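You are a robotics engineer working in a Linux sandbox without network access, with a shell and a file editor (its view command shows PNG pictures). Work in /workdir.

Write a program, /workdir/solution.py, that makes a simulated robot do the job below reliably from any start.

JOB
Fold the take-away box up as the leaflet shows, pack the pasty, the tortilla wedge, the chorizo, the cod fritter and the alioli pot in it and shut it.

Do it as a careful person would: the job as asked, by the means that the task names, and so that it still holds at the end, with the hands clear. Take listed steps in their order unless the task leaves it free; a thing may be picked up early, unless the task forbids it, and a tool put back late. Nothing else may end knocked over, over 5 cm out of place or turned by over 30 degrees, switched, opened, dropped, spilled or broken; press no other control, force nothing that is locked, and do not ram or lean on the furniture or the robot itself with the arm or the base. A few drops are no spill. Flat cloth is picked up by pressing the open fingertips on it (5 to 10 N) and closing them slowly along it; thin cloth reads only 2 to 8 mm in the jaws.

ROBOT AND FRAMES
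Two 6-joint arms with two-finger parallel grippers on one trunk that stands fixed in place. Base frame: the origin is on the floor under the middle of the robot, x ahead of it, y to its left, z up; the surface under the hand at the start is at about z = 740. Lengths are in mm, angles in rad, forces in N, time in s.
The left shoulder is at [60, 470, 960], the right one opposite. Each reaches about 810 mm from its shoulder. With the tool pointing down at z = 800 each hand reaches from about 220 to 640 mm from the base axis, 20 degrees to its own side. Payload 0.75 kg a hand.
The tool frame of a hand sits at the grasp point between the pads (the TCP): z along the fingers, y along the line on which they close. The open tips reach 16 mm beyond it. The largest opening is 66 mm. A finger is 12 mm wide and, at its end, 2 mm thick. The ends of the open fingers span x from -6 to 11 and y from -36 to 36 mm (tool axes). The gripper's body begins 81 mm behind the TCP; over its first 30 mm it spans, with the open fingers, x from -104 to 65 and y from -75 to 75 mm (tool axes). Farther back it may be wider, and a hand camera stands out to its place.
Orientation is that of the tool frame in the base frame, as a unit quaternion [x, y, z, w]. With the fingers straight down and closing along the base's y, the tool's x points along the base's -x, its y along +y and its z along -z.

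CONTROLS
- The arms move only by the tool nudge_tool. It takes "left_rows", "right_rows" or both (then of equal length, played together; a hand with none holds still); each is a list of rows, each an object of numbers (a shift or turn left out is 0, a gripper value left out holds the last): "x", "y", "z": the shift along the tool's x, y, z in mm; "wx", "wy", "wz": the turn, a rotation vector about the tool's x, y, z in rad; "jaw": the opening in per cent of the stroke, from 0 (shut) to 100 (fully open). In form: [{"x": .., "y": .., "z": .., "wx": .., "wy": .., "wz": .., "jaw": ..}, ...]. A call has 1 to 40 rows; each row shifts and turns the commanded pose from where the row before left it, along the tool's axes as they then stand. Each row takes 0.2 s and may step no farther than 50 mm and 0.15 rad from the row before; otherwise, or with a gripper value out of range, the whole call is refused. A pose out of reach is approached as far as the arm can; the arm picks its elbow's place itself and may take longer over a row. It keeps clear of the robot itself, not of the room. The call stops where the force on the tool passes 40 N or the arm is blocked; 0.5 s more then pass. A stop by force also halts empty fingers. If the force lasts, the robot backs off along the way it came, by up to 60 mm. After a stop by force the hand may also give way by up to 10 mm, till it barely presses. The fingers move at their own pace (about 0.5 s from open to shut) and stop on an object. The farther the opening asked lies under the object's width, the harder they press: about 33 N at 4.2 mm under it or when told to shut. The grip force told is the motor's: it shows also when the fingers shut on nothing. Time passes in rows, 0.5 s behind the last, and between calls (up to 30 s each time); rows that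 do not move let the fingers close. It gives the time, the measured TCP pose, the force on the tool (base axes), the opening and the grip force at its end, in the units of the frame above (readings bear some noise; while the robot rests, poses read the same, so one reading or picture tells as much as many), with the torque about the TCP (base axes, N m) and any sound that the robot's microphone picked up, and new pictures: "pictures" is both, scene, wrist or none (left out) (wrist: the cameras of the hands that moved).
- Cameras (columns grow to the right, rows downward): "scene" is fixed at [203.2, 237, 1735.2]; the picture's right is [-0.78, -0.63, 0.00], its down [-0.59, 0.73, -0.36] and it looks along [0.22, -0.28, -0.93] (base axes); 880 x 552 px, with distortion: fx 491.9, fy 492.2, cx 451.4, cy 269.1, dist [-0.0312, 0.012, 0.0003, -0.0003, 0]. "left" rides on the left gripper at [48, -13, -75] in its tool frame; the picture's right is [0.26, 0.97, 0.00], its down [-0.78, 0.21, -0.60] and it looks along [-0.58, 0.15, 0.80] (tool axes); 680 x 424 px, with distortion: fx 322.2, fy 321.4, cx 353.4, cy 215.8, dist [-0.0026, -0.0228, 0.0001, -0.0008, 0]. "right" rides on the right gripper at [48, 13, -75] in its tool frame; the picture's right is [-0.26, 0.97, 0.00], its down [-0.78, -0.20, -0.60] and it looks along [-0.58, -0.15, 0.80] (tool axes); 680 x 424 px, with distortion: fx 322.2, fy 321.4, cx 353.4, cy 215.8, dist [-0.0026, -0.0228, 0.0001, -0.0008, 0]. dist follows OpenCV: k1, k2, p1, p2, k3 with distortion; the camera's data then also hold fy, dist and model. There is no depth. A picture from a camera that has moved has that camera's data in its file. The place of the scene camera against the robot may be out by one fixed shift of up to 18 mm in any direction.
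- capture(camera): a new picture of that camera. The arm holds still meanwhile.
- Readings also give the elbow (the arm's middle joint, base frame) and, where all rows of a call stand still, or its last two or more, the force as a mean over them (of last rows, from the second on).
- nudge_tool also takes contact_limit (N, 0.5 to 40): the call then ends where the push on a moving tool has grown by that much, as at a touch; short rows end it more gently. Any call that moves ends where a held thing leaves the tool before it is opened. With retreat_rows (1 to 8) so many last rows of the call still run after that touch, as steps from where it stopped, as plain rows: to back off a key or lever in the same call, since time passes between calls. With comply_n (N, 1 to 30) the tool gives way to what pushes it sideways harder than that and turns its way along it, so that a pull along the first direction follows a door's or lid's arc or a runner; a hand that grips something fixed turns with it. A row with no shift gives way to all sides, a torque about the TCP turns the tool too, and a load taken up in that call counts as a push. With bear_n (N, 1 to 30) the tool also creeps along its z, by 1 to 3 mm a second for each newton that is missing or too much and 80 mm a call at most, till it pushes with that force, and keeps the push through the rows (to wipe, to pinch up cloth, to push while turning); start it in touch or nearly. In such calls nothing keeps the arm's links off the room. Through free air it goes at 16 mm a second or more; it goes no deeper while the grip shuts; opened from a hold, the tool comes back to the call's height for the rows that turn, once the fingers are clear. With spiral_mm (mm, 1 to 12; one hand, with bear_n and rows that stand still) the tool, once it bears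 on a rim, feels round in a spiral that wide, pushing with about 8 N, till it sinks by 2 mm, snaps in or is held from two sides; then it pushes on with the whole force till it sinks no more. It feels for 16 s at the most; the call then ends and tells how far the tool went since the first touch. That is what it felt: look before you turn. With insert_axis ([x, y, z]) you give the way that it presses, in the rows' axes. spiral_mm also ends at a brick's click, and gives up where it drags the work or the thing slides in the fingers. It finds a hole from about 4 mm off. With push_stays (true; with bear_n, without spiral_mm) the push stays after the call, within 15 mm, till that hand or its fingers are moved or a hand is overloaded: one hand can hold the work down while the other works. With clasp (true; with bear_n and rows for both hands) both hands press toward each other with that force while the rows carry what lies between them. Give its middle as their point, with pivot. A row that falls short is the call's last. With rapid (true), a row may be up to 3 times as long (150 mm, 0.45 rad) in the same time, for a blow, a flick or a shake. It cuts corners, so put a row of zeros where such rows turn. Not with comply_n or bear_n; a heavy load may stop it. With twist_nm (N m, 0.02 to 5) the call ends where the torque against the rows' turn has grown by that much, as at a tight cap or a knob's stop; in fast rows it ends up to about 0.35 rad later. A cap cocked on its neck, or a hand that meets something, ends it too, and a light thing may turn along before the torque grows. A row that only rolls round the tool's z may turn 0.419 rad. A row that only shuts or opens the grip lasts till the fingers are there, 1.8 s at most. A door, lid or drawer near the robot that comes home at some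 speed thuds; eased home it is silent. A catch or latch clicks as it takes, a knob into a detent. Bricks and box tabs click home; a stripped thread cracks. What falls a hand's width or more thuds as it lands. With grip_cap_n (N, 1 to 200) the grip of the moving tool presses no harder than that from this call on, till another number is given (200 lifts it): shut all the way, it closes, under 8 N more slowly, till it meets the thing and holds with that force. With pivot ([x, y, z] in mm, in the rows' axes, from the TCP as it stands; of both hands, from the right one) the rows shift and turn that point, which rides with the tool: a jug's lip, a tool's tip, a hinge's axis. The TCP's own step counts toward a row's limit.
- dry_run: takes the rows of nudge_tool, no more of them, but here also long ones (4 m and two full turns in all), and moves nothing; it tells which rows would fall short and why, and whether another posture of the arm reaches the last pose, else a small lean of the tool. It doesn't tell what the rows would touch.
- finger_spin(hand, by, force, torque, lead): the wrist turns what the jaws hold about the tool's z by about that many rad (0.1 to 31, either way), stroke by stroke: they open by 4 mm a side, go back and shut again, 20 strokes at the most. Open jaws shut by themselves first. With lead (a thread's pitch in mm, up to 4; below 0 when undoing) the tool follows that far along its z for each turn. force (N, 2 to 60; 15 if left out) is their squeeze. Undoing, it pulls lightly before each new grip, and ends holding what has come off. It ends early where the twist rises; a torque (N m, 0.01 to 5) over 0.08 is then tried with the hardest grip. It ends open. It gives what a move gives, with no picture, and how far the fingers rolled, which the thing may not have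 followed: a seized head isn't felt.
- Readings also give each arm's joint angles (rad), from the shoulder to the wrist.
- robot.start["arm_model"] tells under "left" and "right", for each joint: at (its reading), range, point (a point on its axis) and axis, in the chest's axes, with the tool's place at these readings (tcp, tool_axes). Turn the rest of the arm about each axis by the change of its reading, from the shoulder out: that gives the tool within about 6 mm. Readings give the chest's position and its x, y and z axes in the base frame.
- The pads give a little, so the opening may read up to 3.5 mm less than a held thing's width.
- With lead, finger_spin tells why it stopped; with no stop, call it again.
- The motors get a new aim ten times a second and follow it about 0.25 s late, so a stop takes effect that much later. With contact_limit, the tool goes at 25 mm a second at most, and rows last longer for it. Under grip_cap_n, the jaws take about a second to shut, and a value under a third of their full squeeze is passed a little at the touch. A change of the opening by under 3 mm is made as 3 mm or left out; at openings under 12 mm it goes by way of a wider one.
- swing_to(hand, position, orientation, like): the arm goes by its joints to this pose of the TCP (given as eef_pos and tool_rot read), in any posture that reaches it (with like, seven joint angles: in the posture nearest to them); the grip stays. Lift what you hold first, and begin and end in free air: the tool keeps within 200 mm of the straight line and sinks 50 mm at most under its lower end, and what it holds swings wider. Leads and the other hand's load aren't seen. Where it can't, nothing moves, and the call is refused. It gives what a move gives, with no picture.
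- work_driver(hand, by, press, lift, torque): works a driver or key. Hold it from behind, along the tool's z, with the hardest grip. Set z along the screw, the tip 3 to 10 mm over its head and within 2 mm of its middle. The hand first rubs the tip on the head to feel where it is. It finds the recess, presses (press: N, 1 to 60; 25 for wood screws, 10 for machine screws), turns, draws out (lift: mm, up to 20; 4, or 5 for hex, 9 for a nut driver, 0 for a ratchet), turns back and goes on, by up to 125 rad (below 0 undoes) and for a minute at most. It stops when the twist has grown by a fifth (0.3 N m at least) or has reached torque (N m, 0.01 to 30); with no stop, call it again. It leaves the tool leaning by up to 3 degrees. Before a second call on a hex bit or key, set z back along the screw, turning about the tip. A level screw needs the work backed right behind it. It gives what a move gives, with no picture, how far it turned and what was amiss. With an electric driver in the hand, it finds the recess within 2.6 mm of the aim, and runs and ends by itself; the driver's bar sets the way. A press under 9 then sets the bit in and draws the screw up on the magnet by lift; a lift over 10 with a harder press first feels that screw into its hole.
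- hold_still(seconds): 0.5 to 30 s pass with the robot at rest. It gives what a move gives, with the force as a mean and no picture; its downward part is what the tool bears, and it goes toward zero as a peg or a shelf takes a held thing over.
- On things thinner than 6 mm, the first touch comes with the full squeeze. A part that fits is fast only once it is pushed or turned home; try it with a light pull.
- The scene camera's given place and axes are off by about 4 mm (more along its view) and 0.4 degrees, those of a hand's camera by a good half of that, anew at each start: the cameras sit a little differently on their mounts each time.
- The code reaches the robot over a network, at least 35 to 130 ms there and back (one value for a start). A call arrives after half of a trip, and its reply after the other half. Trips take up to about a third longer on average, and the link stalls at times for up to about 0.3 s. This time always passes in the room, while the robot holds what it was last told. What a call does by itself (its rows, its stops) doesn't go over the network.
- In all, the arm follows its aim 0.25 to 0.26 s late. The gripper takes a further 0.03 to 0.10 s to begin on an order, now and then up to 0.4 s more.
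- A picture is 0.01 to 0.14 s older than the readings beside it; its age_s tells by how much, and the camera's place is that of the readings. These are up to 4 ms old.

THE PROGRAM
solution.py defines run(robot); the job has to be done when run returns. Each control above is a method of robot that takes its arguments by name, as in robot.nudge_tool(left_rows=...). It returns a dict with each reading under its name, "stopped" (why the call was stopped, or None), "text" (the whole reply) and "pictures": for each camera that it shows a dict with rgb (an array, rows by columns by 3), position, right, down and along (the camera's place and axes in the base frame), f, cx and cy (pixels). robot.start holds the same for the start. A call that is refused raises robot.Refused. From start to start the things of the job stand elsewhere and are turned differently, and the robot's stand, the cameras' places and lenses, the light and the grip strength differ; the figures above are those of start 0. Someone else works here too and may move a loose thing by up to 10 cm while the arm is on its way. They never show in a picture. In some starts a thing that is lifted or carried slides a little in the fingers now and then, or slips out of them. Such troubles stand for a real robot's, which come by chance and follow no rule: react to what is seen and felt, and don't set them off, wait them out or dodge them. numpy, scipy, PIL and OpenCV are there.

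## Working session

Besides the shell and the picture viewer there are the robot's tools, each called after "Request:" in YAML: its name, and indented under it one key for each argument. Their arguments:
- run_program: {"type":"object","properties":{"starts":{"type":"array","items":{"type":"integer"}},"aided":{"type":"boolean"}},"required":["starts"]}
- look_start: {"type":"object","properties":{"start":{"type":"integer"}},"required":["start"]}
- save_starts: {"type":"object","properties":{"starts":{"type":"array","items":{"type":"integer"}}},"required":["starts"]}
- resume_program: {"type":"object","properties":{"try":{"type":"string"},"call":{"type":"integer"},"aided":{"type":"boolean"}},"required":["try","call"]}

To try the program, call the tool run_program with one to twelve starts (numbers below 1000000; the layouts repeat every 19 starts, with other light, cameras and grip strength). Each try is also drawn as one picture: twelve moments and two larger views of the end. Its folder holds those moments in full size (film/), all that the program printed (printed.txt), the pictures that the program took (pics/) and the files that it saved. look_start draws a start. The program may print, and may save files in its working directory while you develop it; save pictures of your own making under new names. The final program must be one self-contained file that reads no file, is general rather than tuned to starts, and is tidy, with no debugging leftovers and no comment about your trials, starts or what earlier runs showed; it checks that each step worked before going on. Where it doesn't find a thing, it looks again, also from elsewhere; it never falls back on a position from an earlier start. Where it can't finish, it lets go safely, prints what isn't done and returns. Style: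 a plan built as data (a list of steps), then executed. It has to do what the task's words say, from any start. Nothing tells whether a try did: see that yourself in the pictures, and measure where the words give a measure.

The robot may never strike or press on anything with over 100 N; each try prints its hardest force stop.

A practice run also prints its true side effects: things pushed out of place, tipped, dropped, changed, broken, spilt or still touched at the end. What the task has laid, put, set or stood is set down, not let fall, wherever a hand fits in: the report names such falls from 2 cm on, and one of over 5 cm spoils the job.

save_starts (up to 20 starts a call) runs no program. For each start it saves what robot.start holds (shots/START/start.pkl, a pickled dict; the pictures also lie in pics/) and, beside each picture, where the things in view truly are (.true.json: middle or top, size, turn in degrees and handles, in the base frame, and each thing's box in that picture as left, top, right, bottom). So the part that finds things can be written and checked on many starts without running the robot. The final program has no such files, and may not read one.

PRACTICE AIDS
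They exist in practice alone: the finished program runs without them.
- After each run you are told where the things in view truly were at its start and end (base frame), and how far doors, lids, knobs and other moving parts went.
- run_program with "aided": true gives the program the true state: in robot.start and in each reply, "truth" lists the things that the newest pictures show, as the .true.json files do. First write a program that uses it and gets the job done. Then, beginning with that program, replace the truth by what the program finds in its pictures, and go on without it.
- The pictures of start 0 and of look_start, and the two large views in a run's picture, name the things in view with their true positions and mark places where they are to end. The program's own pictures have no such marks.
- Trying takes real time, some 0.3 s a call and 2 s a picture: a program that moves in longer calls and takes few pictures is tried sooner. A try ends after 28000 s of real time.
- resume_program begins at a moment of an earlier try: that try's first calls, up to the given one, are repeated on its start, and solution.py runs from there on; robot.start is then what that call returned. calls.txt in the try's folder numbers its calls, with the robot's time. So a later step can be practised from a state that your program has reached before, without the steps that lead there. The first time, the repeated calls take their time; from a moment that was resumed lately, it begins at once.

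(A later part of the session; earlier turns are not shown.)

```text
truly, at the start (base frame, mm): take-away box middle [500.0, 295.0, 741.0], turned 180.0 degrees; pasty middle [378.0, -205.0, 754.0], turned -86.0 degrees; take-away box inside top [500.0, 293.0, 743.0], turned 180.0 degrees; tortilla wedge middle [440.0, -205.0, 757.0], turned -90.0 degrees; chorizo middle [502.0, -205.0, 756.0], turned -96.0 degrees; cod fritter middle [560.0, -205.0, 758.0], turned -82.0 degrees; alioli pot middle [622.0, -205.0, 759.0], turned -90.0 degrees; take-away box right back ear middle [380.0, 169.0, 741.0], turned to 0.0 degrees (shut 90.0, open 0.0); take-away box right lid wing middle [389.0, 45.0, 741.0], turned to 0.0 degrees (shut 90.0, open 0.0); take-away box back wall middle [500.0, 169.0, 741.0], turned to -0.0 degrees (shut 90.0, open 0.0); take-away box lid middle [500.0, 48.0, 741.0], turned to 0.0 degrees (shut 90.0, open 0.0); take-away box right side middle [379.0, 295.0, 741.0], turned to 0.0 degrees (shut 90.0, open 0.0); take-away box lid flap middle [500.0, -68.0, 741.0], turned to 0.0 degrees (shut 90.0, open 0.0); take-away box left lid wing middle [611.0, 45.0, 741.0], turned to 0.0 degrees (shut 90.0, open 0.0); take-away box left back ear middle [620.0, 169.0, 741.0], turned to 0.0 degrees (shut 90.0, open 0.0); take-away box left side middle [621.0, 295.0, 741.0], turned to 0.0 degrees (shut 90.0, open 0.0)
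truly, at the end (base frame, mm): take-away box middle [378.0, 20.0, 741.0], turned -1.0 degrees; take-away box inside top [378.0, 21.0, 743.0], turned -1.0 degrees; take-away box left lid wing middle [288.0, 25.0, 770.0], turned to 96.5 degrees (shut 90.0, open 0.0); take-away box left side middle [281.0, 22.0, 766.0], turned to 89.5 degrees (shut 90.0, open 0.0); take-away box lid middle [378.0, 27.0, 789.0], turned to 92.8 degrees (shut 90.0, open 0.0); take-away box back wall middle [380.0, 122.0, 766.0], turned to 87.4 degrees (shut 90.0, open 0.0); take-away box wall top middle [376.0, -79.0, 790.0], turned to 80.7 degrees (shut 90.0, open 0.0); take-away box lid flap middle [376.0, -71.0, 769.0], turned to 86.9 degrees (shut 90.0, open 0.0); take-away box inner wall middle [376.0, -75.0, 767.0], turned to 98.4 degrees (shut 90.0, open 0.0); take-away box front wall middle [376.0, -82.0, 766.0], turned to 89.5 degrees (shut 90.0, open 0.0); take-away box right lid wing middle [469.0, 22.0, 770.0], turned to 92.0 degrees (shut 90.0, open 0.0); take-away box right side middle [475.0, 18.0, 766.0], turned to 89.5 degrees (shut 90.0, open 0.0); black order tray middle [500.0, -205.0, 746.0], turned -90.0 degrees
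truly, parts that move: take-away box right back ear turns from 90 (shut) to 0 (open) degrees: 0 at the start, -7.3 to 154.9 on the way, 89.4 at the end; take-away box right lid wing turns from 90 (shut) to 0 (open) degrees: 0 at the start, 0 to 157.9 on the way, 92 at the end; take-away box back wall turns from 90 (shut) to 0 (open) degrees: -0 at the start, -0.6 to 90.5 on the way, 87.4 at the end; take-away box lid turns from 90 (shut) to 0 (open) degrees: 0 at the start, 0 to 92.8 on the way, 92.8 at the end; take-away box right side turns from 90 (shut) to 0 (open) degrees: 0 at the start, 0 to 139.4 on the way, 89.5 at the end; take-away box lid flap turns from 90 (shut) to 0 (open) degrees: 0 at the start, -10.3 to 135.6 on the way, 86.9 at the end; take-away box left lid wing turns from 90 (shut) to 0 (open) degrees: 0 at the start, 0 to 163.5 on the way, 96.5 at the end; take-away box left back ear turns from 90 (shut) to 0 (open) degrees: 0 at the start, -0.9 to 144.7 on the way, 89.4 at the end
The box is folded, packed and shut.

start 504: the program ran to its end; ended at 1222 s after 461 calls; force stops 0; side effects: none; picture: runs/119_start504/film.png
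truly, at the start (base frame, mm): take-away box middle [499.0, 334.0, 741.0], turned 171.0 degrees; pasty middle [328.0, -205.0, 754.0], turned -86.0 degrees; take-away box inside top [499.0, 332.0, 743.0], turned 171.0 degrees; tortilla wedge middle [390.0, -205.0, 757.0], turned -90.0 degrees; chorizo middle [452.0, -205.0, 756.0], turned -96.0 degrees; cod fritter middle [510.0, -205.0, 758.0], turned -82.0 degrees; alioli pot middle [572.0, -205.0, 759.0], turned -90.0 degrees; take-away box right lid wing middle [350.0, 105.0, 741.0], turned to 0.0 degrees (shut 90.0, open 0.0); take-away box right back ear middle [360.0, 230.0, 741.0], turned to 0.0 degrees (shut 90.0, open 0.0); take-away box lid middle [460.0, 91.0, 741.0], turned to 0.0 degrees (shut 90.0, open 0.0); take-away box back wall middle [479.0, 210.0, 741.0], turned to -0.0 degrees (shut 90.0, open 0.0); take-away box lid flap middle [441.0, -24.0, 741.0], turned to 0.0 degrees (shut 90.0, open 0.0); take-away box right side middle [380.0, 353.0, 741.0], turned to 0.0 degrees (shut 90.0, open 0.0); take-away box left lid wing middle [569.0, 70.0, 741.0], turned to 0.0 degrees (shut 90.0, open 0.0); black order tray middle [450.0, -205.0, 746.0], turned -90.0 degrees; take-away box left back ear middle [598.0, 191.0, 741.0], turned to 0.0 degrees (shut 90.0, open 0.0)
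truly, at the end (base frame, mm): take-away box middle [378.0, 18.0, 741.0], turned -2.0 degrees; take-away box inside top [378.0, 20.0, 743.0], turned -2.0 degrees; take-away box left side middle [281.0, 22.0, 766.0], turned to 89.4 degrees (shut 90.0, open 0.0); take-away box left lid wing middle [288.0, 24.0, 767.0], turned to 96.5 degrees (shut 90.0, open 0.0); take-away box lid middle [378.0, 24.0, 786.0], turned to 92.6 degrees (shut 90.0, open 0.0); take-away box back wall middle [382.0, 120.0, 766.0], turned to 89.3 degrees (shut 90.0, open 0.0); take-away box wall top middle [374.0, -80.0, 790.0], turned to 84.8 degrees (shut 90.0, open 0.0); take-away box lid flap middle [375.0, -73.0, 763.0], turned to 87.5 degrees (shut 90.0, open 0.0); take-away box inner wall middle [375.0, -76.0, 767.0], turned to 94.3 degrees (shut 90.0, open 0.0); take-away box front wall middle [374.0, -84.0, 766.0], turned to 89.4 degrees (shut 90.0, open 0.0); black order tray middle [449.0, -205.0, 746.0], turned -90.0 degrees; take-away box right lid wing middle [470.0, 18.0, 767.0], turned to 91.0 degrees (shut 90.0, open 0.0); take-away box right side middle [475.0, 15.0, 766.0], turned to 89.4 degrees (shut 90.0, open 0.0); mince ball middle [585.0, -789.0, 893.0], turned -90.0 degrees
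truly, parts that move: take-away box right lid wing turns from 90 (shut) to 0 (open) degrees: 0 at the start, 0 to 158.1 on the way, 91 at the end; take-away box right back ear turns from 90 (shut) to 0 (open) degrees: 0 at the start, -6.6 to 152.5 on the way, 89.5 at the end; take-away box lid turns from 90 (shut) to 0 (open) degrees: 0 at the start, 0 to 92.7 on the way, 92.6 at the end; take-away box back wall turns from 90 (shut) to 0 (open) degrees: -0 at the start, -0.9 to 90.5 on the way, 89.3 at the end; take-away box lid flap turns from 90 (shut) to 0 (open) degrees: 0 at the start, -10.8 to 136.6 on the way, 87.5 at the end; take-away box right side turns from 90 (shut) to 0 (open) degrees: 0 at the start, 0 to 138.9 on the way, 89.4 at the end; take-away box left lid wing turns from 90 (shut) to 0 (open) degrees: 0 at the start, 0 to 163.6 on the way, 96.5 at the end; take-away box left back ear turns from 90 (shut) to 0 (open) degrees: 0 at the start, -0.9 to 143.7 on the way, 89.7 at the end
Trying to roll the front wall over the ears: the front stands at 48 degrees.
The box is folded, packed and shut.

start 505: the program ran to its end; ended at 1194 s after 435 calls; force stops 0; side effects: none; picture: runs/119_start505/film.png
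truly, at the start (base frame, mm): take-away box middle [477.0, 214.0, 741.0], turned 169.0 degrees; pasty middle [328.0, -305.0, 754.0], turned -86.0 degrees; take-away box inside top [476.0, 212.0, 743.0], turned 169.0 degrees; tortilla wedge middle [390.0, -305.0, 757.0], turned -90.0 degrees; chorizo middle [452.0, -305.0, 756.0], turned -96.0 degrees; cod fritter middle [510.0, -305.0, 758.0], turned -82.0 degrees; alioli pot middle [572.0, -305.0, 759.0], turned -90.0 degrees; take-away box right lid wing middle [320.0, -10.0, 741.0], turned to 0.0 degrees (shut 90.0, open 0.0); take-away box right back ear middle [334.0, 114.0, 741.0], turned to 0.0 degrees (shut 90.0, open 0.0); take-away box lid middle [429.0, -28.0, 741.0], turned to 0.0 degrees (shut 90.0, open 0.0); take-away box back wall middle [452.0, 90.0, 741.0], turned to -0.0 degrees (shut 90.0, open 0.0); black order tray middle [450.0, -305.0, 746.0], turned -90.0 degrees; take-away box right side middle [358.0, 237.0, 741.0], turned to 0.0 degrees (shut 90.0, open 0.0); take-away box lid flap middle [407.0, -142.0, 741.0], turned to 0.0 degrees (shut 90.0, open 0.0); take-away box left lid wing middle [537.0, -52.0, 741.0], turned to 0.0 degrees (shut 90.0, open 0.0); take-away box left back ear middle [571.0, 68.0, 741.0], turned to 0.0 degrees (shut 90.0, open 0.0)
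truly, at the end (base frame, mm): take-away box middle [379.0, 25.0, 741.0], turned -1.0 degrees; take-away box inside top [379.0, 26.0, 743.0], turned -1.0 degrees; take-away box left lid wing middle [288.0, 30.0, 769.0], turned to 90.7 degrees (shut 90.0, open 0.0); take-away box left side middle [283.0, 26.0, 766.0], turned to 89.5 degrees (shut 90.0, open 0.0); take-away box lid middle [379.0, 32.0, 788.0], turned to 93.2 degrees (shut 90.0, open 0.0); take-away box back wall middle [381.0, 127.0, 766.0], turned to 87.4 degrees (shut 90.0, open 0.0); black order tray middle [450.0, -305.0, 746.0], turned -90.0 degrees; take-away box wall top middle [378.0, -74.0, 790.0], turned to 80.9 degrees (shut 90.0, open 0.0); take-away box lid flap middle [378.0, -66.0, 768.0], turned to 86.5 degrees (shut 90.0, open 0.0); take-away box inner wall middle [378.0, -70.0, 767.0], turned to 98.2 degrees (shut 90.0, open 0.0); take-away box front wall middle [377.0, -77.0, 766.0], turned to 89.5 degrees (shut 90.0, open 0.0); take-away box right lid wing middle [472.0, 27.0, 769.0], turned to 88.4 degrees (shut 90.0, open 0.0); take-away box right side middle [476.0, 23.0, 766.0], turned to 89.5 degrees (shut 90.0, open 0.0)
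truly, parts that move: take-away box right lid wing turns from 90 (shut) to 0 (open) degrees: 0 at the start, 0 to 157.5 on the way, 88.4 at the end; take-away box right back ear turns from 90 (shut) to 0 (open) degrees: 0 at the start, -7.4 to 149.5 on the way, 89.4 at the end; take-away box lid turns from 90 (shut) to 0 (open) degrees: 0 at the start, 0 to 93.2 on the way, 93.2 at the end; take-away box back wall turns from 90 (shut) to 0 (open) degrees: -0 at the start, -0.2 to 90.5 on the way, 87.4 at the end; take-away box right side turns from 90 (shut) to 0 (open) degrees: 0 at the start, 0 to 139.4 on the way, 89.5 at the end; take-away box lid flap turns from 90 (shut) to 0 (open) degrees: 0 at the start, -9.3 to 135.9 on the way, 86.5 at the end; take-away box left lid wing turns from 90 (shut) to 0 (open) degrees: 0 at the start, 0 to 160.7 on the way, 90.7 at the end; take-away box left back ear turns from 90 (shut) to 0 (open) degrees: 0 at the start, -0.9 to 144.9 on the way, 89.4 at the end
The box is folded, packed and shut.

start 506: the program ran to its end; ended at 1153 s after 442 calls; force stops 0; side effects: tortilla wedge was let fall 3 cm into its place; picture: runs/119_start506/film.png
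truly, at the start (base frame, mm): take-away box middle [494.0, 290.0, 741.0], turned 179.0 degrees; pasty middle [328.0, -255.0, 754.0], turned -86.0 degrees; take-away box inside top [494.0, 288.0, 743.0], turned 179.0 degrees; tortilla wedge middle [390.0, -255.0, 757.0], turned -90.0 degrees; chorizo middle [452.0, -255.0, 756.0], turned -96.0 degrees; cod fritter middle [510.0, -255.0, 758.0], turned -82.0 degrees; alioli pot middle [572.0, -255.0, 759.0], turned -90.0 degrees; take-away box right lid wing middle [379.0, 42.0, 741.0], turned to 0.0 degrees (shut 90.0, open 0.0); take-away box right back ear middle [371.0, 167.0, 741.0], turned to 0.0 degrees (shut 90.0, open 0.0); take-away box lid middle [490.0, 44.0, 741.0], turned to 0.0 degrees (shut 90.0, open 0.0); black order tray middle [450.0, -255.0, 746.0], turned -90.0 degrees; take-away box lid flap middle [488.0, -72.0, 741.0], turned to 0.0 degrees (shut 90.0, open 0.0); take-away box back wall middle [492.0, 164.0, 741.0], turned to -0.0 degrees (shut 90.0, open 0.0); take-away box right side middle [373.0, 292.0, 741.0], turned to 0.0 degrees (shut 90.0, open 0.0); take-away box left lid wing middle [601.0, 39.0, 741.0], turned to 0.0 degrees (shut 90.0, open 0.0)
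truly, at the end (base frame, mm): take-away box middle [375.0, 22.0, 741.0], turned -1.0 degrees; pasty middle [328.0, -14.0, 753.0], turned -91.0 degrees; take-away box inside top [375.0, 24.0, 743.0], turned -1.0 degrees; tortilla wedge middle [402.0, -127.0, 778.0], turned -4.0 degrees; chorizo middle [452.0, -255.0, 756.0], turned -96.0 degrees; cod fritter middle [510.0, -255.0, 758.0], turned -82.0 degrees; alioli pot middle [572.0, -255.0, 759.0], turned -90.0 degrees; take-away box wall top middle [373.0, -76.0, 790.0], turned to 80.8 degrees (shut 90.0, open 0.0); take-away box left side middle [278.0, 24.0, 766.0], turned to 89.0 degrees (shut 90.0, open 0.0); take-away box left front ear middle [305.0, -75.0, 766.0], turned to 89.6 degrees (shut 90.0, open 0.0); take-away box inner wall middle [373.0, -72.0, 767.0], turned to 98.3 degrees (shut 90.0, open 0.0); take-away box front wall middle [373.0, -80.0, 766.0], turned to 89.5 degrees (shut 90.0, open 0.0); take-away box left back ear middle [307.0, 125.0, 766.0], turned to 83.8 degrees (shut 90.0, open 0.0); take-away box right side middle [472.0, 20.0, 766.0], turned to 88.7 degrees (shut 90.0, open 0.0); take-away box right front ear middle [441.0, -77.0, 766.0], turned to 89.7 degrees (shut 90.0, open 0.0); take-away box right back ear middle [447.0, 122.0, 766.0], turned to 84.5 degrees (shut 90.0, open 0.0)
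truly, parts that move: take-away box right lid wing turns from 90 (shut) to 0 (open) degrees: 0 at the start, 0 to 158.7 on the way, 91.4 at the end; take-away box right back ear turns from 90 (shut) to 0 (open) degrees: 0 at the start, -8.1 to 148 on the way, 84.5 at the end; take-away box lid turns from 90 (shut) to 0 (open) degrees: 0 at the start, 0 to 57.5 on the way, 21.6 at the end; take-away box lid flap turns from 90 (shut) to 0 (open) degrees: 0 at the start, -9.7 to 136.9 on the way, 77.9 at the end; take-away box back wall turns from 90 (shut) to 0 (open) degrees: -0 at the start, -0.5 to 45.5 on the way, 8.9 at the end; take-away box right side turns from 90 (shut) to 0 (open) degrees: 0 at the start, 0 to 139.8 on the way, 88.7 at the end; take-away box left lid wing turns from 90 (shut) to 0 (open) degrees: 0 at the start, 0 to 160 on the way, 95 at the end; take-away box front wall turns from 90 (shut) to 0 (open) degrees: -0 at the start, -0 to 91.1 on the way, 89.5 at the end
Trying to pack the tortilla wedge: stopped in row 21 (right hand): the held thing left the tool; the commanded pose is now the measured one.
Trying to pack the tortilla wedge: the tortilla wedge is not to be seen.
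Trying to pack the tortilla wedge: the tortilla wedge is not to be seen.
Trying to pack the tortilla wedge: the tortilla wedge is not to be seen.
Trying to pack the tortilla wedge: the tortilla wedge is not to be seen.
Trying to pack the tortilla wedge: the tortilla wedge is not to be seen.
Gave up, as the tortilla wedge is not to be seen. Not done: pack the tortilla wedge, pack the chorizo, pack the cod fritter, pack the alioli pot, shut the box.

start 507: the program ran to its end; ended at 1197 s after 443 calls; force stops 0; side effects: none; picture: runs/119_start507/film.png
truly, at the start (base frame, mm): take-away box middle [492.0, 364.0, 741.0], turned -175.0 degrees; pasty middle [328.0, -155.0, 754.0], turned -86.0 degrees; take-away box inside top [492.0, 362.0, 743.0], turned -175.0 degrees; tortilla wedge middle [390.0, -155.0, 757.0], turned -90.0 degrees; chorizo middle [452.0, -155.0, 756.0], turned -96.0 degrees; cod fritter middle [510.0, -155.0, 758.0], turned -82.0 degrees; alioli pot middle [572.0, -155.0, 759.0], turned -90.0 degrees; take-away box right back ear middle [382.0, 229.0, 741.0], turned to 0.0 degrees (shut 90.0, open 0.0); take-away box right lid wing middle [402.0, 106.0, 741.0], turned to 0.0 degrees (shut 90.0, open 0.0); black order tray middle [450.0, -155.0, 746.0], turned -90.0 degrees; take-away box right side middle [372.0, 354.0, 741.0], turned to 0.0 degrees (shut 90.0, open 0.0); take-away box back wall middle [502.0, 238.0, 741.0], turned to -0.0 degrees (shut 90.0, open 0.0); take-away box lid middle [512.0, 118.0, 741.0], turned to 0.0 degrees (shut 90.0, open 0.0); take-away box lid flap middle [522.0, 3.0, 741.0], turned to 0.0 degrees (shut 90.0, open 0.0)
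truly, at the end (base frame, mm): take-away box middle [375.0, 26.0, 741.0], turned -1.0 degrees; take-away box left lid wing middle [284.0, 32.0, 770.0], turned to 91.3 degrees (shut 90.0, open 0.0); take-away box left side middle [279.0, 28.0, 766.0], turned to 89.5 degrees (shut 90.0, open 0.0); take-away box lid middle [375.0, 34.0, 789.0], turned to 93.0 degrees (shut 90.0, open 0.0); take-away box back wall middle [378.0, 129.0, 766.0], turned to 87.4 degrees (shut 90.0, open 0.0); burger press plunger middle [610.0, -570.0, 1042.0], slid to -0.0 (shut 0.0, open 85.0); take-away box wall top middle [373.0, -72.0, 790.0], turned to 80.0 degrees (shut 90.0, open 0.0); take-away box inner wall middle [373.0, -68.0, 767.0], turned to 99.0 degrees (shut 90.0, open 0.0); take-away box front wall middle [373.0, -75.0, 766.0], turned to 89.5 degrees (shut 90.0, open 0.0); take-away box right side middle [472.0, 24.0, 766.0], turned to 89.5 degrees (shut 90.0, open 0.0); black order tray middle [449.0, -155.0, 746.0], turned -90.0 degrees; mince ball middle [585.0, -739.0, 893.0], turned -90.0 degrees; fork drawer middle [419.0, -753.0, 736.0], slid to 0.0 (shut 0.0, open 352.0); side plate middle [605.0, -765.0, 874.0], turned -90.0 degrees
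truly, parts that move: take-away box right back ear turns from 90 (shut) to 0 (open) degrees: 0 at the start, -7.3 to 153.6 on the way, 89.4 at the end; take-away box right lid wing turns from 90 (shut) to 0 (open) degrees: 0 at the start, 0 to 160.3 on the way, 91.7 at the end; take-away box right side turns from 90 (shut) to 0 (open) degrees: 0 at the start, 0 to 139.4 on the way, 89.5 at the end; take-away box back wall turns from 90 (shut) to 0 (open) degrees: -0 at the start, -0.1 to 90.5 on the way, 87.4 at the end; take-away box lid turns from 90 (shut) to 0 (open) degrees: 0 at the start, 0 to 93 on the way, 93 at the end; take-away box lid flap turns from 90 (shut) to 0 (open) degrees: 0 at the start, -10.9 to 136.5 on the way, 86.7 at the end; take-away box front wall turns from 90 (shut) to 0 (open) degrees: -0 at the start, -0 to 91.1 on the way, 89.5 at the end; take-away box wall top turns from 90 (shut) to 0 (open) degrees: -0 at the start, -0 to 123.7 on the way, 80 at the end
Trying to pack the tortilla wedge: stopped in row 6 (right hand): the held thing left the tool; the commanded pose is now the measured one.
The box is folded, packed and shut.

start 508: the program ran to its end; ended at 1201 s after 433 calls; force stops 0; side effects: none; picture: runs/119_start508/film.png
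truly, at the start (base frame, mm): take-away box middle [438.0, 315.0, 741.0], turned 177.0 degrees; pasty middle [278.0, -205.0, 754.0], turned -86.0 degrees; take-away box inside top [438.0, 313.0, 743.0], turned 177.0 degrees; tortilla wedge middle [340.0, -205.0, 757.0], turned -90.0 degrees; chorizo middle [402.0, -205.0, 756.0], turned -96.0 degrees; cod fritter middle [460.0, -205.0, 758.0], turned -82.0 degrees; alioli pot middle [522.0, -205.0, 759.0], turned -90.0 degrees; black order tray middle [400.0, -205.0, 746.0], turned -90.0 degrees; take-away box lid flap middle [418.0, -47.0, 741.0], turned to 0.0 degrees (shut 90.0, open 0.0); take-away box right lid wing middle [313.0, 72.0, 741.0], turned to 0.0 degrees (shut 90.0, open 0.0); take-away box lid middle [424.0, 69.0, 741.0], turned to 0.0 degrees (shut 90.0, open 0.0); take-away box right back ear middle [311.0, 196.0, 741.0], turned to 0.0 degrees (shut 90.0, open 0.0); take-away box left lid wing middle [535.0, 59.0, 741.0], turned to 0.0 degrees (shut 90.0, open 0.0); take-away box back wall middle [431.0, 189.0, 741.0], turned to -0.0 degrees (shut 90.0, open 0.0); take-away box right side middle [317.0, 321.0, 741.0], turned to 0.0 degrees (shut 90.0, open 0.0); take-away box left back ear middle [551.0, 183.0, 741.0], turned to 0.0 degrees (shut 90.0, open 0.0)
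truly, at the end (base frame, mm): take-away box middle [372.0, 17.0, 741.0], turned -2.0 degrees; take-away box inside top [372.0, 19.0, 743.0], turned -2.0 degrees; take-away box left lid wing middle [282.0, 24.0, 771.0], turned to 95.8 degrees (shut 90.0, open 0.0); take-away box left side middle [275.0, 20.0, 766.0], turned to 89.5 degrees (shut 90.0, open 0.0); take-away box lid middle [372.0, 24.0, 790.0], turned to 92.5 degrees (shut 90.0, open 0.0); take-away box back wall middle [376.0, 119.0, 766.0], turned to 87.4 degrees (shut 90.0, open 0.0); burger press plunger middle [560.0, -620.0, 1042.0], slid to -0.0 (shut 0.0, open 85.0); take-away box wall top middle [368.0, -82.0, 790.0], turned to 81.4 degrees (shut 90.0, open 0.0); take-away box lid flap middle [369.0, -73.0, 770.0], turned to 87.1 degrees (shut 90.0, open 0.0); take-away box inner wall middle [369.0, -78.0, 767.0], turned to 97.6 degrees (shut 90.0, open 0.0); take-away box front wall middle [368.0, -85.0, 766.0], turned to 89.5 degrees (shut 90.0, open 0.0); black order tray middle [400.0, -205.0, 746.0], turned -90.0 degrees; take-away box right lid wing middle [463.0, 17.0, 771.0], turned to 94.4 degrees (shut 90.0, open 0.0); take-away box right side middle [469.0, 13.0, 766.0], turned to 89.5 degrees (shut 90.0, open 0.0); mince ball middle [535.0, -789.0, 893.0], turned -90.0 degrees; side plate middle [555.0, -815.0, 874.0], turned -90.0 degrees
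truly, parts that move: take-away box lid flap turns from 90 (shut) to 0 (open) degrees: 0 at the start, -9.2 to 136.8 on the way, 87.1 at the end; take-away box right lid wing turns from 90 (shut) to 0 (open) degrees: 0 at the start, 0 to 158.5 on the way, 94.4 at the end; take-away box lid turns from 90 (shut) to 0 (open) degrees: 0 at the start, 0 to 92.5 on the way, 92.5 at the end; take-away box right back ear turns from 90 (shut) to 0 (open) degrees: 0 at the start, -8.6 to 149.7 on the way, 89.4 at the end; take-away box left lid wing turns from 90 (shut) to 0 (open) degrees: 0 at the start, 0 to 162 on the way, 95.8 at the end; take-away box back wall turns from 90 (shut) to 0 (open) degrees: -0 at the start, -0.1 to 90.5 on the way, 87.4 at the end; take-away box right side turns from 90 (shut) to 0 (open) degrees: 0 at the start, 0 to 140 on the way, 89.5 at the end; take-away box left back ear turns from 90 (shut) to 0 (open) degrees: 0 at the start, -1 to 146.1 on the way, 89.4 at the end
The box is folded, packed and shut.

start 509: the program ran to its end; ended at 1238 s after 473 calls; force stops 0; side effects: none; picture: runs/119_start509/film.png
truly, at the start (base frame, mm): take-away box middle [536.0, 232.0, 741.0], turned 171.0 degrees; pasty middle [378.0, -305.0, 754.0], turned -86.0 degrees; take-away box inside top [536.0, 230.0, 743.0], turned 171.0 degrees; tortilla wedge middle [440.0, -305.0, 757.0], turned -90.0 degrees; chorizo middle [502.0, -305.0, 756.0], turned -96.0 degrees; cod fritter middle [560.0, -305.0, 758.0], turned -82.0 degrees; alioli pot middle [622.0, -305.0, 759.0], turned -90.0 degrees; black order tray middle [500.0, -305.0, 746.0], turned -90.0 degrees; take-away box right lid wing middle [389.0,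 1.0, 741.0], turned to 0.0 degrees (shut 90.0, open 0.0); take-away box right back ear middle [398.0, 126.0, 741.0], turned to 0.0 degrees (shut 90.0, open 0.0); take-away box lid flap middle [482.0, -127.0, 741.0], turned to 0.0 degrees (shut 90.0, open 0.0); take-away box lid middle [499.0, -12.0, 741.0], turned to 0.0 degrees (shut 90.0, open 0.0); take-away box back wall middle [517.0, 107.0, 741.0], turned to -0.0 degrees (shut 90.0, open 0.0); take-away box right side middle [417.0, 250.0, 741.0], turned to 0.0 degrees (shut 90.0, open 0.0); take-away box left lid wing middle [608.0, -32.0, 741.0], turned to 0.0 degrees (shut 90.0, open 0.0); take-away box left back ear middle [636.0, 90.0, 741.0], turned to 0.0 degrees (shut 90.0, open 0.0)
truly, at the end (base frame, mm): take-away box inside top [381.0, 25.0, 743.0], turned -1.0 degrees; take-away box left lid wing middle [291.0, 29.0, 768.0], turned to 95.2 degrees (shut 90.0, open 0.0); take-away box left side middle [284.0, 25.0, 766.0], turned to 89.5 degrees (shut 90.0, open 0.0); take-away box lid middle [381.0, 30.0, 787.0], turned to 93.8 degrees (shut 90.0, open 0.0); take-away box back wall middle [382.0, 126.0, 766.0], turned to 87.5 degrees (shut 90.0, open 0.0); take-away box wall top middle [379.0, -76.0, 790.0], turned to 80.9 degrees (shut 90.0, open 0.0); black order tray middle [509.0, -304.0, 746.0], turned -90.0 degrees; take-away box inner wall middle [379.0, -72.0, 767.0], turned to 98.2 degrees (shut 90.0, open 0.0); take-away box front wall middle [379.0, -79.0, 766.0], turned to 89.5 degrees (shut 90.0, open 0.0); take-away box right side middle [477.0, 21.0, 766.0], turned to 89.5 degrees (shut 90.0, open 0.0)
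truly, parts that move: take-away box right lid wing turns from 90 (shut) to 0 (open) degrees: 0 at the start, 0 to 160.5 on the way, 94.7 at the end; take-away box right back ear turns from 90 (shut) to 0 (open) degrees: 0 at the start, -8.9 to 154.9 on the way, 89.4 at the end; take-away box lid flap turns from 90 (shut) to 0 (open) degrees: 0 at the start, -10 to 136.2 on the way, 86 at the end; take-away box lid turns from 90 (shut) to 0 (open) degrees: 0 at the start, 0 to 94 on the way, 93.8 at the end; take-away box back wall turns from 90 (shut) to 0 (open) degrees: -0 at the start, -0.5 to 90.5 on the way, 87.5 at the end; take-away box right side turns from 90 (shut) to 0 (open) degrees: 0 at the start, 0 to 140.2 on the way, 89.5 at the end; take-away box left lid wing turns from 90 (shut) to 0 (open) degrees: 0 at the start, 0 to 161.3 on the way, 95.2 at the end; take-away box left back ear turns from 90 (shut) to 0 (open) degrees: 0 at the start, -0.9 to 146 on the way, 89.4 at the end
Trying to pack the pasty: stopped in row 6 (right hand): the held thing left the tool; the commanded pose is now the measured one.
Trying to pack the chorizo: the chorizo is no longer under the hand.
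The box is folded, packed and shut.

start 510: the program ran to its end; ended at 1168 s after 423 calls; force stops 0; side effects: none; picture: runs/119_start510/film.png
truly, at the start (base frame, mm): take-away box middle [419.0, 214.0, 741.0], turned 169.0 degrees; pasty middle [278.0, -305.0, 754.0], turned -86.0 degrees; take-away box inside top [419.0, 212.0, 743.0], turned 169.0 degrees; tortilla wedge middle [340.0, -305.0, 757.0], turned -90.0 degrees; chorizo middle [402.0, -305.0, 756.0], turned -96.0 degrees; cod fritter middle [460.0, -305.0, 758.0], turned -82.0 degrees; alioli pot middle [522.0, -305.0, 759.0], turned -90.0 degrees; take-away box right lid wing middle [265.0, -11.0, 741.0], turned to 0.0 degrees (shut 90.0, open 0.0); take-away box right back ear middle [278.0, 113.0, 741.0], turned to 0.0 degrees (shut 90.0, open 0.0); take-away box lid middle [374.0, -29.0, 741.0], turned to 0.0 degrees (shut 90.0, open 0.0); black order tray middle [400.0, -305.0, 746.0], turned -90.0 degrees; take-away box back wall middle [396.0, 90.0, 741.0], turned to -0.0 degrees (shut 90.0, open 0.0); take-away box lid flap middle [353.0, -143.0, 741.0], turned to 0.0 degrees (shut 90.0, open 0.0); take-away box left lid wing middle [483.0, -52.0, 741.0], turned to 0.0 degrees (shut 90.0, open 0.0); take-away box right side middle [301.0, 236.0, 741.0], turned to 0.0 degrees (shut 90.0, open 0.0); take-away box left back ear middle [515.0, 68.0, 741.0], turned to 0.0 degrees (shut 90.0, open 0.0)
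truly, at the end (base frame, mm): take-away box inside top [383.0, 19.0, 743.0], turned -1.0 degrees; take-away box left lid wing middle [291.0, 22.0, 767.0], turned to 90.8 degrees (shut 90.0, open 0.0); take-away box left side middle [286.0, 19.0, 766.0], turned to 89.5 degrees (shut 90.0, open 0.0); take-away box left back ear middle [315.0, 116.0, 766.0], turned to 91.6 degrees (shut 90.0, open 0.0); take-away box lid middle [383.0, 22.0, 786.0], turned to 92.2 degrees (shut 90.0, open 0.0); take-away box back wall middle [385.0, 119.0, 766.0], turned to 89.8 degrees (shut 90.0, open 0.0); black order tray middle [400.0, -305.0, 746.0], turned -90.0 degrees; take-away box wall top middle [381.0, -81.0, 790.0], turned to 80.6 degrees (shut 90.0, open 0.0); take-away box inner wall middle [381.0, -78.0, 767.0], turned to 98.4 degrees (shut 90.0, open 0.0); take-away box lid flap middle [381.0, -74.0, 763.0], turned to 88.0 degrees (shut 90.0, open 0.0); take-away box front wall middle [381.0, -85.0, 766.0], turned to 89.5 degrees (shut 90.0, open 0.0); take-away box right lid wing middle [476.0, 18.0, 767.0], turned to 87.8 degrees (shut 90.0, open 0.0); take-away box right side middle [480.0, 15.0, 766.0], turned to 89.5 degrees (shut 90.0, open 0.0)
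truly, parts that move: take-away box right lid wing turns from 90 (shut) to 0 (open) degrees: 0 at the start, 0 to 161.9 on the way, 87.8 at the end; take-away box right back ear turns from 90 (shut) to 0 (open) degrees: 0 at the start, -7.4 to 154.9 on the way, 91.7 at the end; take-away box lid turns from 90 (shut) to 0 (open) degrees: 0 at the start, 0 to 92.2 on the way, 92.2 at the end; take-away box back wall turns from 90 (shut) to 0 (open) degrees: -0 at the start, -0.7 to 90.5 on the way, 89.8 at the end; take-away box lid flap turns from 90 (shut) to 0 (open) degrees: 0 at the start, -9.7 to 136.3 on the way, 88 at the end; take-away box left lid wing turns from 90 (shut) to 0 (open) degrees: 0 at the start, 0 to 158.6 on the way, 90.8 at the end; take-away box right side turns from 90 (shut) to 0 (open) degrees: 0 at the start, 0 to 139.4 on the way, 89.5 at the end; take-away box left back ear turns from 90 (shut) to 0 (open) degrees: 0 at the start, -1 to 144.7 on the way, 91.6 at the end
The box is folded, packed and shut.

start 511: the program ran to its end; ended at 1207 s after 432 calls; force stops 0; side effects: none; picture: runs/119_start511/film.png
truly, at the start (base frame, mm): take-away box middle [506.0, 209.0, 741.0], turned -179.0 degrees; pasty middle [328.0, -305.0, 754.0], turned -86.0 degrees; take-away box inside top [506.0, 208.0, 743.0], turned -179.0 degrees; tortilla wedge middle [390.0, -305.0, 757.0], turned -90.0 degrees; chorizo middle [452.0, -305.0, 756.0], turned -96.0 degrees; cod fritter middle [510.0, -305.0, 758.0], turned -82.0 degrees; alioli pot middle [572.0, -305.0, 759.0], turned -90.0 degrees; black order tray middle [450.0, -305.0, 746.0], turned -90.0 degrees; take-away box right back ear middle [387.0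, 83.0, 741.0], turned to 0.0 degrees (shut 90.0, open 0.0); take-away box lid flap middle [511.0, -153.0, 741.0], turned to 0.0 degrees (shut 90.0, open 0.0); take-away box right lid wing middle [399.0, -41.0, 741.0], turned to 0.0 degrees (shut 90.0, open 0.0); take-away box right side middle [386.0, 208.0, 741.0], turned to 0.0 degrees (shut 90.0, open 0.0); take-away box back wall middle [508.0, 84.0, 741.0], turned to -0.0 degrees (shut 90.0, open 0.0); take-away box lid middle [509.0, -37.0, 741.0], turned to 0.0 degrees (shut 90.0, open 0.0); take-away box right front ear middle [384.0, 335.0, 741.0], turned to -0.0 degrees (shut 90.0, open 0.0); take-away box left lid wing middle [620.0, -39.0, 741.0], turned to 0.0 degrees (shut 90.0, open 0.0)
truly, at the end (base frame, mm): take-away box middle [375.0, 27.0, 741.0], turned -2.0 degrees; take-away box inside top [375.0, 29.0, 743.0], turned -2.0 degrees; take-away box left lid wing middle [284.0, 33.0, 770.0], turned to 95.2 degrees (shut 90.0, open 0.0); take-away box left side middle [278.0, 29.0, 766.0], turned to 89.5 degrees (shut 90.0, open 0.0); take-away box lid middle [375.0, 34.0, 789.0], turned to 92.9 degrees (shut 90.0, open 0.0); take-away box back wall middle [377.0, 129.0, 766.0], turned to 87.4 degrees (shut 90.0, open 0.0); black order tray middle [450.0, -305.0, 746.0], turned -90.0 degrees; take-away box wall top middle [372.0, -72.0, 790.0], turned to 81.1 degrees (shut 90.0, open 0.0); take-away box lid flap middle [372.0, -63.0, 769.0], turned to 86.8 degrees (shut 90.0, open 0.0); take-away box inner wall middle [372.0, -68.0, 767.0], turned to 98.0 degrees (shut 90.0, open 0.0); take-away box front wall middle [372.0, -75.0, 766.0], turned to 89.5 degrees (shut 90.0, open 0.0); take-away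 box right lid wing middle [466.0, 28.0, 770.0], turned to 93.3 degrees (shut 90.0, open 0.0); take-away box right side middle [471.0, 24.0, 766.0], turned to 89.5 degrees (shut 90.0, open 0.0)
truly, parts that move: take-away box right back ear turns from 90 (shut) to 0 (open) degrees: 0 at the start, -8 to 149 on the way, 89.4 at the end; take-away box lid flap turns from 90 (shut) to 0 (open) degrees: 0 at the start, -9 to 135.7 on the way, 86.8 at the end; take-away box right lid wing turns from 90 (shut) to 0 (open) degrees: 0 at the start, -0.2 to 172 on the way, 93.3 at the end; take-away box right side turns from 90 (shut) to 0 (open) degrees: 0 at the start, 0 to 139.7 on the way, 89.5 at the end; take-away box back wall turns from 90 (shut) to 0 (open) degrees: -0 at the start, -0.9 to 90.5 on the way, 87.4 at the end; take-away box lid turns from 90 (shut) to 0 (open) degrees: 0 at the start, 0 to 92.9 on the way, 92.9 at the end; take-away box right front ear turns from 90 (shut) to 0 (open) degrees: -0 at the start, -7.7 to 154.3 on the way, 89.6 at the end; take-away box left lid wing turns from 90 (shut) to 0 (open) degrees: 0 at the start, 0 to 161.2 on the way, 95.2 at the end
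The box is folded, packed and shut.
```

```bash
cd /workdir && cmp solution.py sol_final_d.py && echo same; ls runs/119_start506 runs/119_start506/pics | head -80; tail -30 runs/119_start506/printed.txt
```

```text
same
runs/119_start506:
calls.txt
film
film.png
pics
printed.txt
solution.py

runs/119_start506/pics:
000_left.json
000_left.png
000_right.json
000_right.png
000_scene.json
000_scene.png
003_scene.json
003_scene.png
006_left.json
006_left.png
010_left.json
010_left.png
013_left.json
013_left.png
017_left.json
017_left.png
020_left.json
020_left.png
023_left.json
023_left.png
026_left.json
026_left.png
030_left.json
030_left.png
034_left.json
034_left.png
037_left.json
037_left.png
040_left.json
040_left.png
044_left.json
044_left.png
048_scene.json
048_scene.png
051_left.json
051_left.png
051_scene.json
051_scene.png
055_right.json
055_right.png
057_right.json
057_right.png
060_right.json
060_right.png
062_right.json
062_right.png
066_right.json
066_right.png
069_right.json
069_right.png
071_right.json
071_right.png
073_right.json
073_right.png
076_right.json
076_right.png
078_right.json
078_right.png
081_right.json
081_right.png
084_left.json
084_left.png
084_scene.json
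084_scene.png
086_scene.json
086_scene.png
093_left.json
093_left.png
093_scene.json
093_scene.png
096_scene.json
Trying to pack the tortilla wedge: stopped in row 21 (right hand): the held thing left the tool; the commanded pose is now the measured one.
Trying to pack the tortilla wedge: the tortilla wedge is not to be seen.
Trying to pack the tortilla wedge: the tortilla wedge is not to be seen.
Trying to pack the tortilla wedge: the tortilla wedge is not to be seen.
Trying to pack the tortilla wedge: the tortilla wedge is not to be seen.
Trying to pack the tortilla wedge: the tortilla wedge is not to be seen.
Gave up, as the tortilla wedge is not to be seen. Not done: pack the tortilla wedge, pack the chorizo, pack the cod fritter, pack the alioli pot, shut the box.
```

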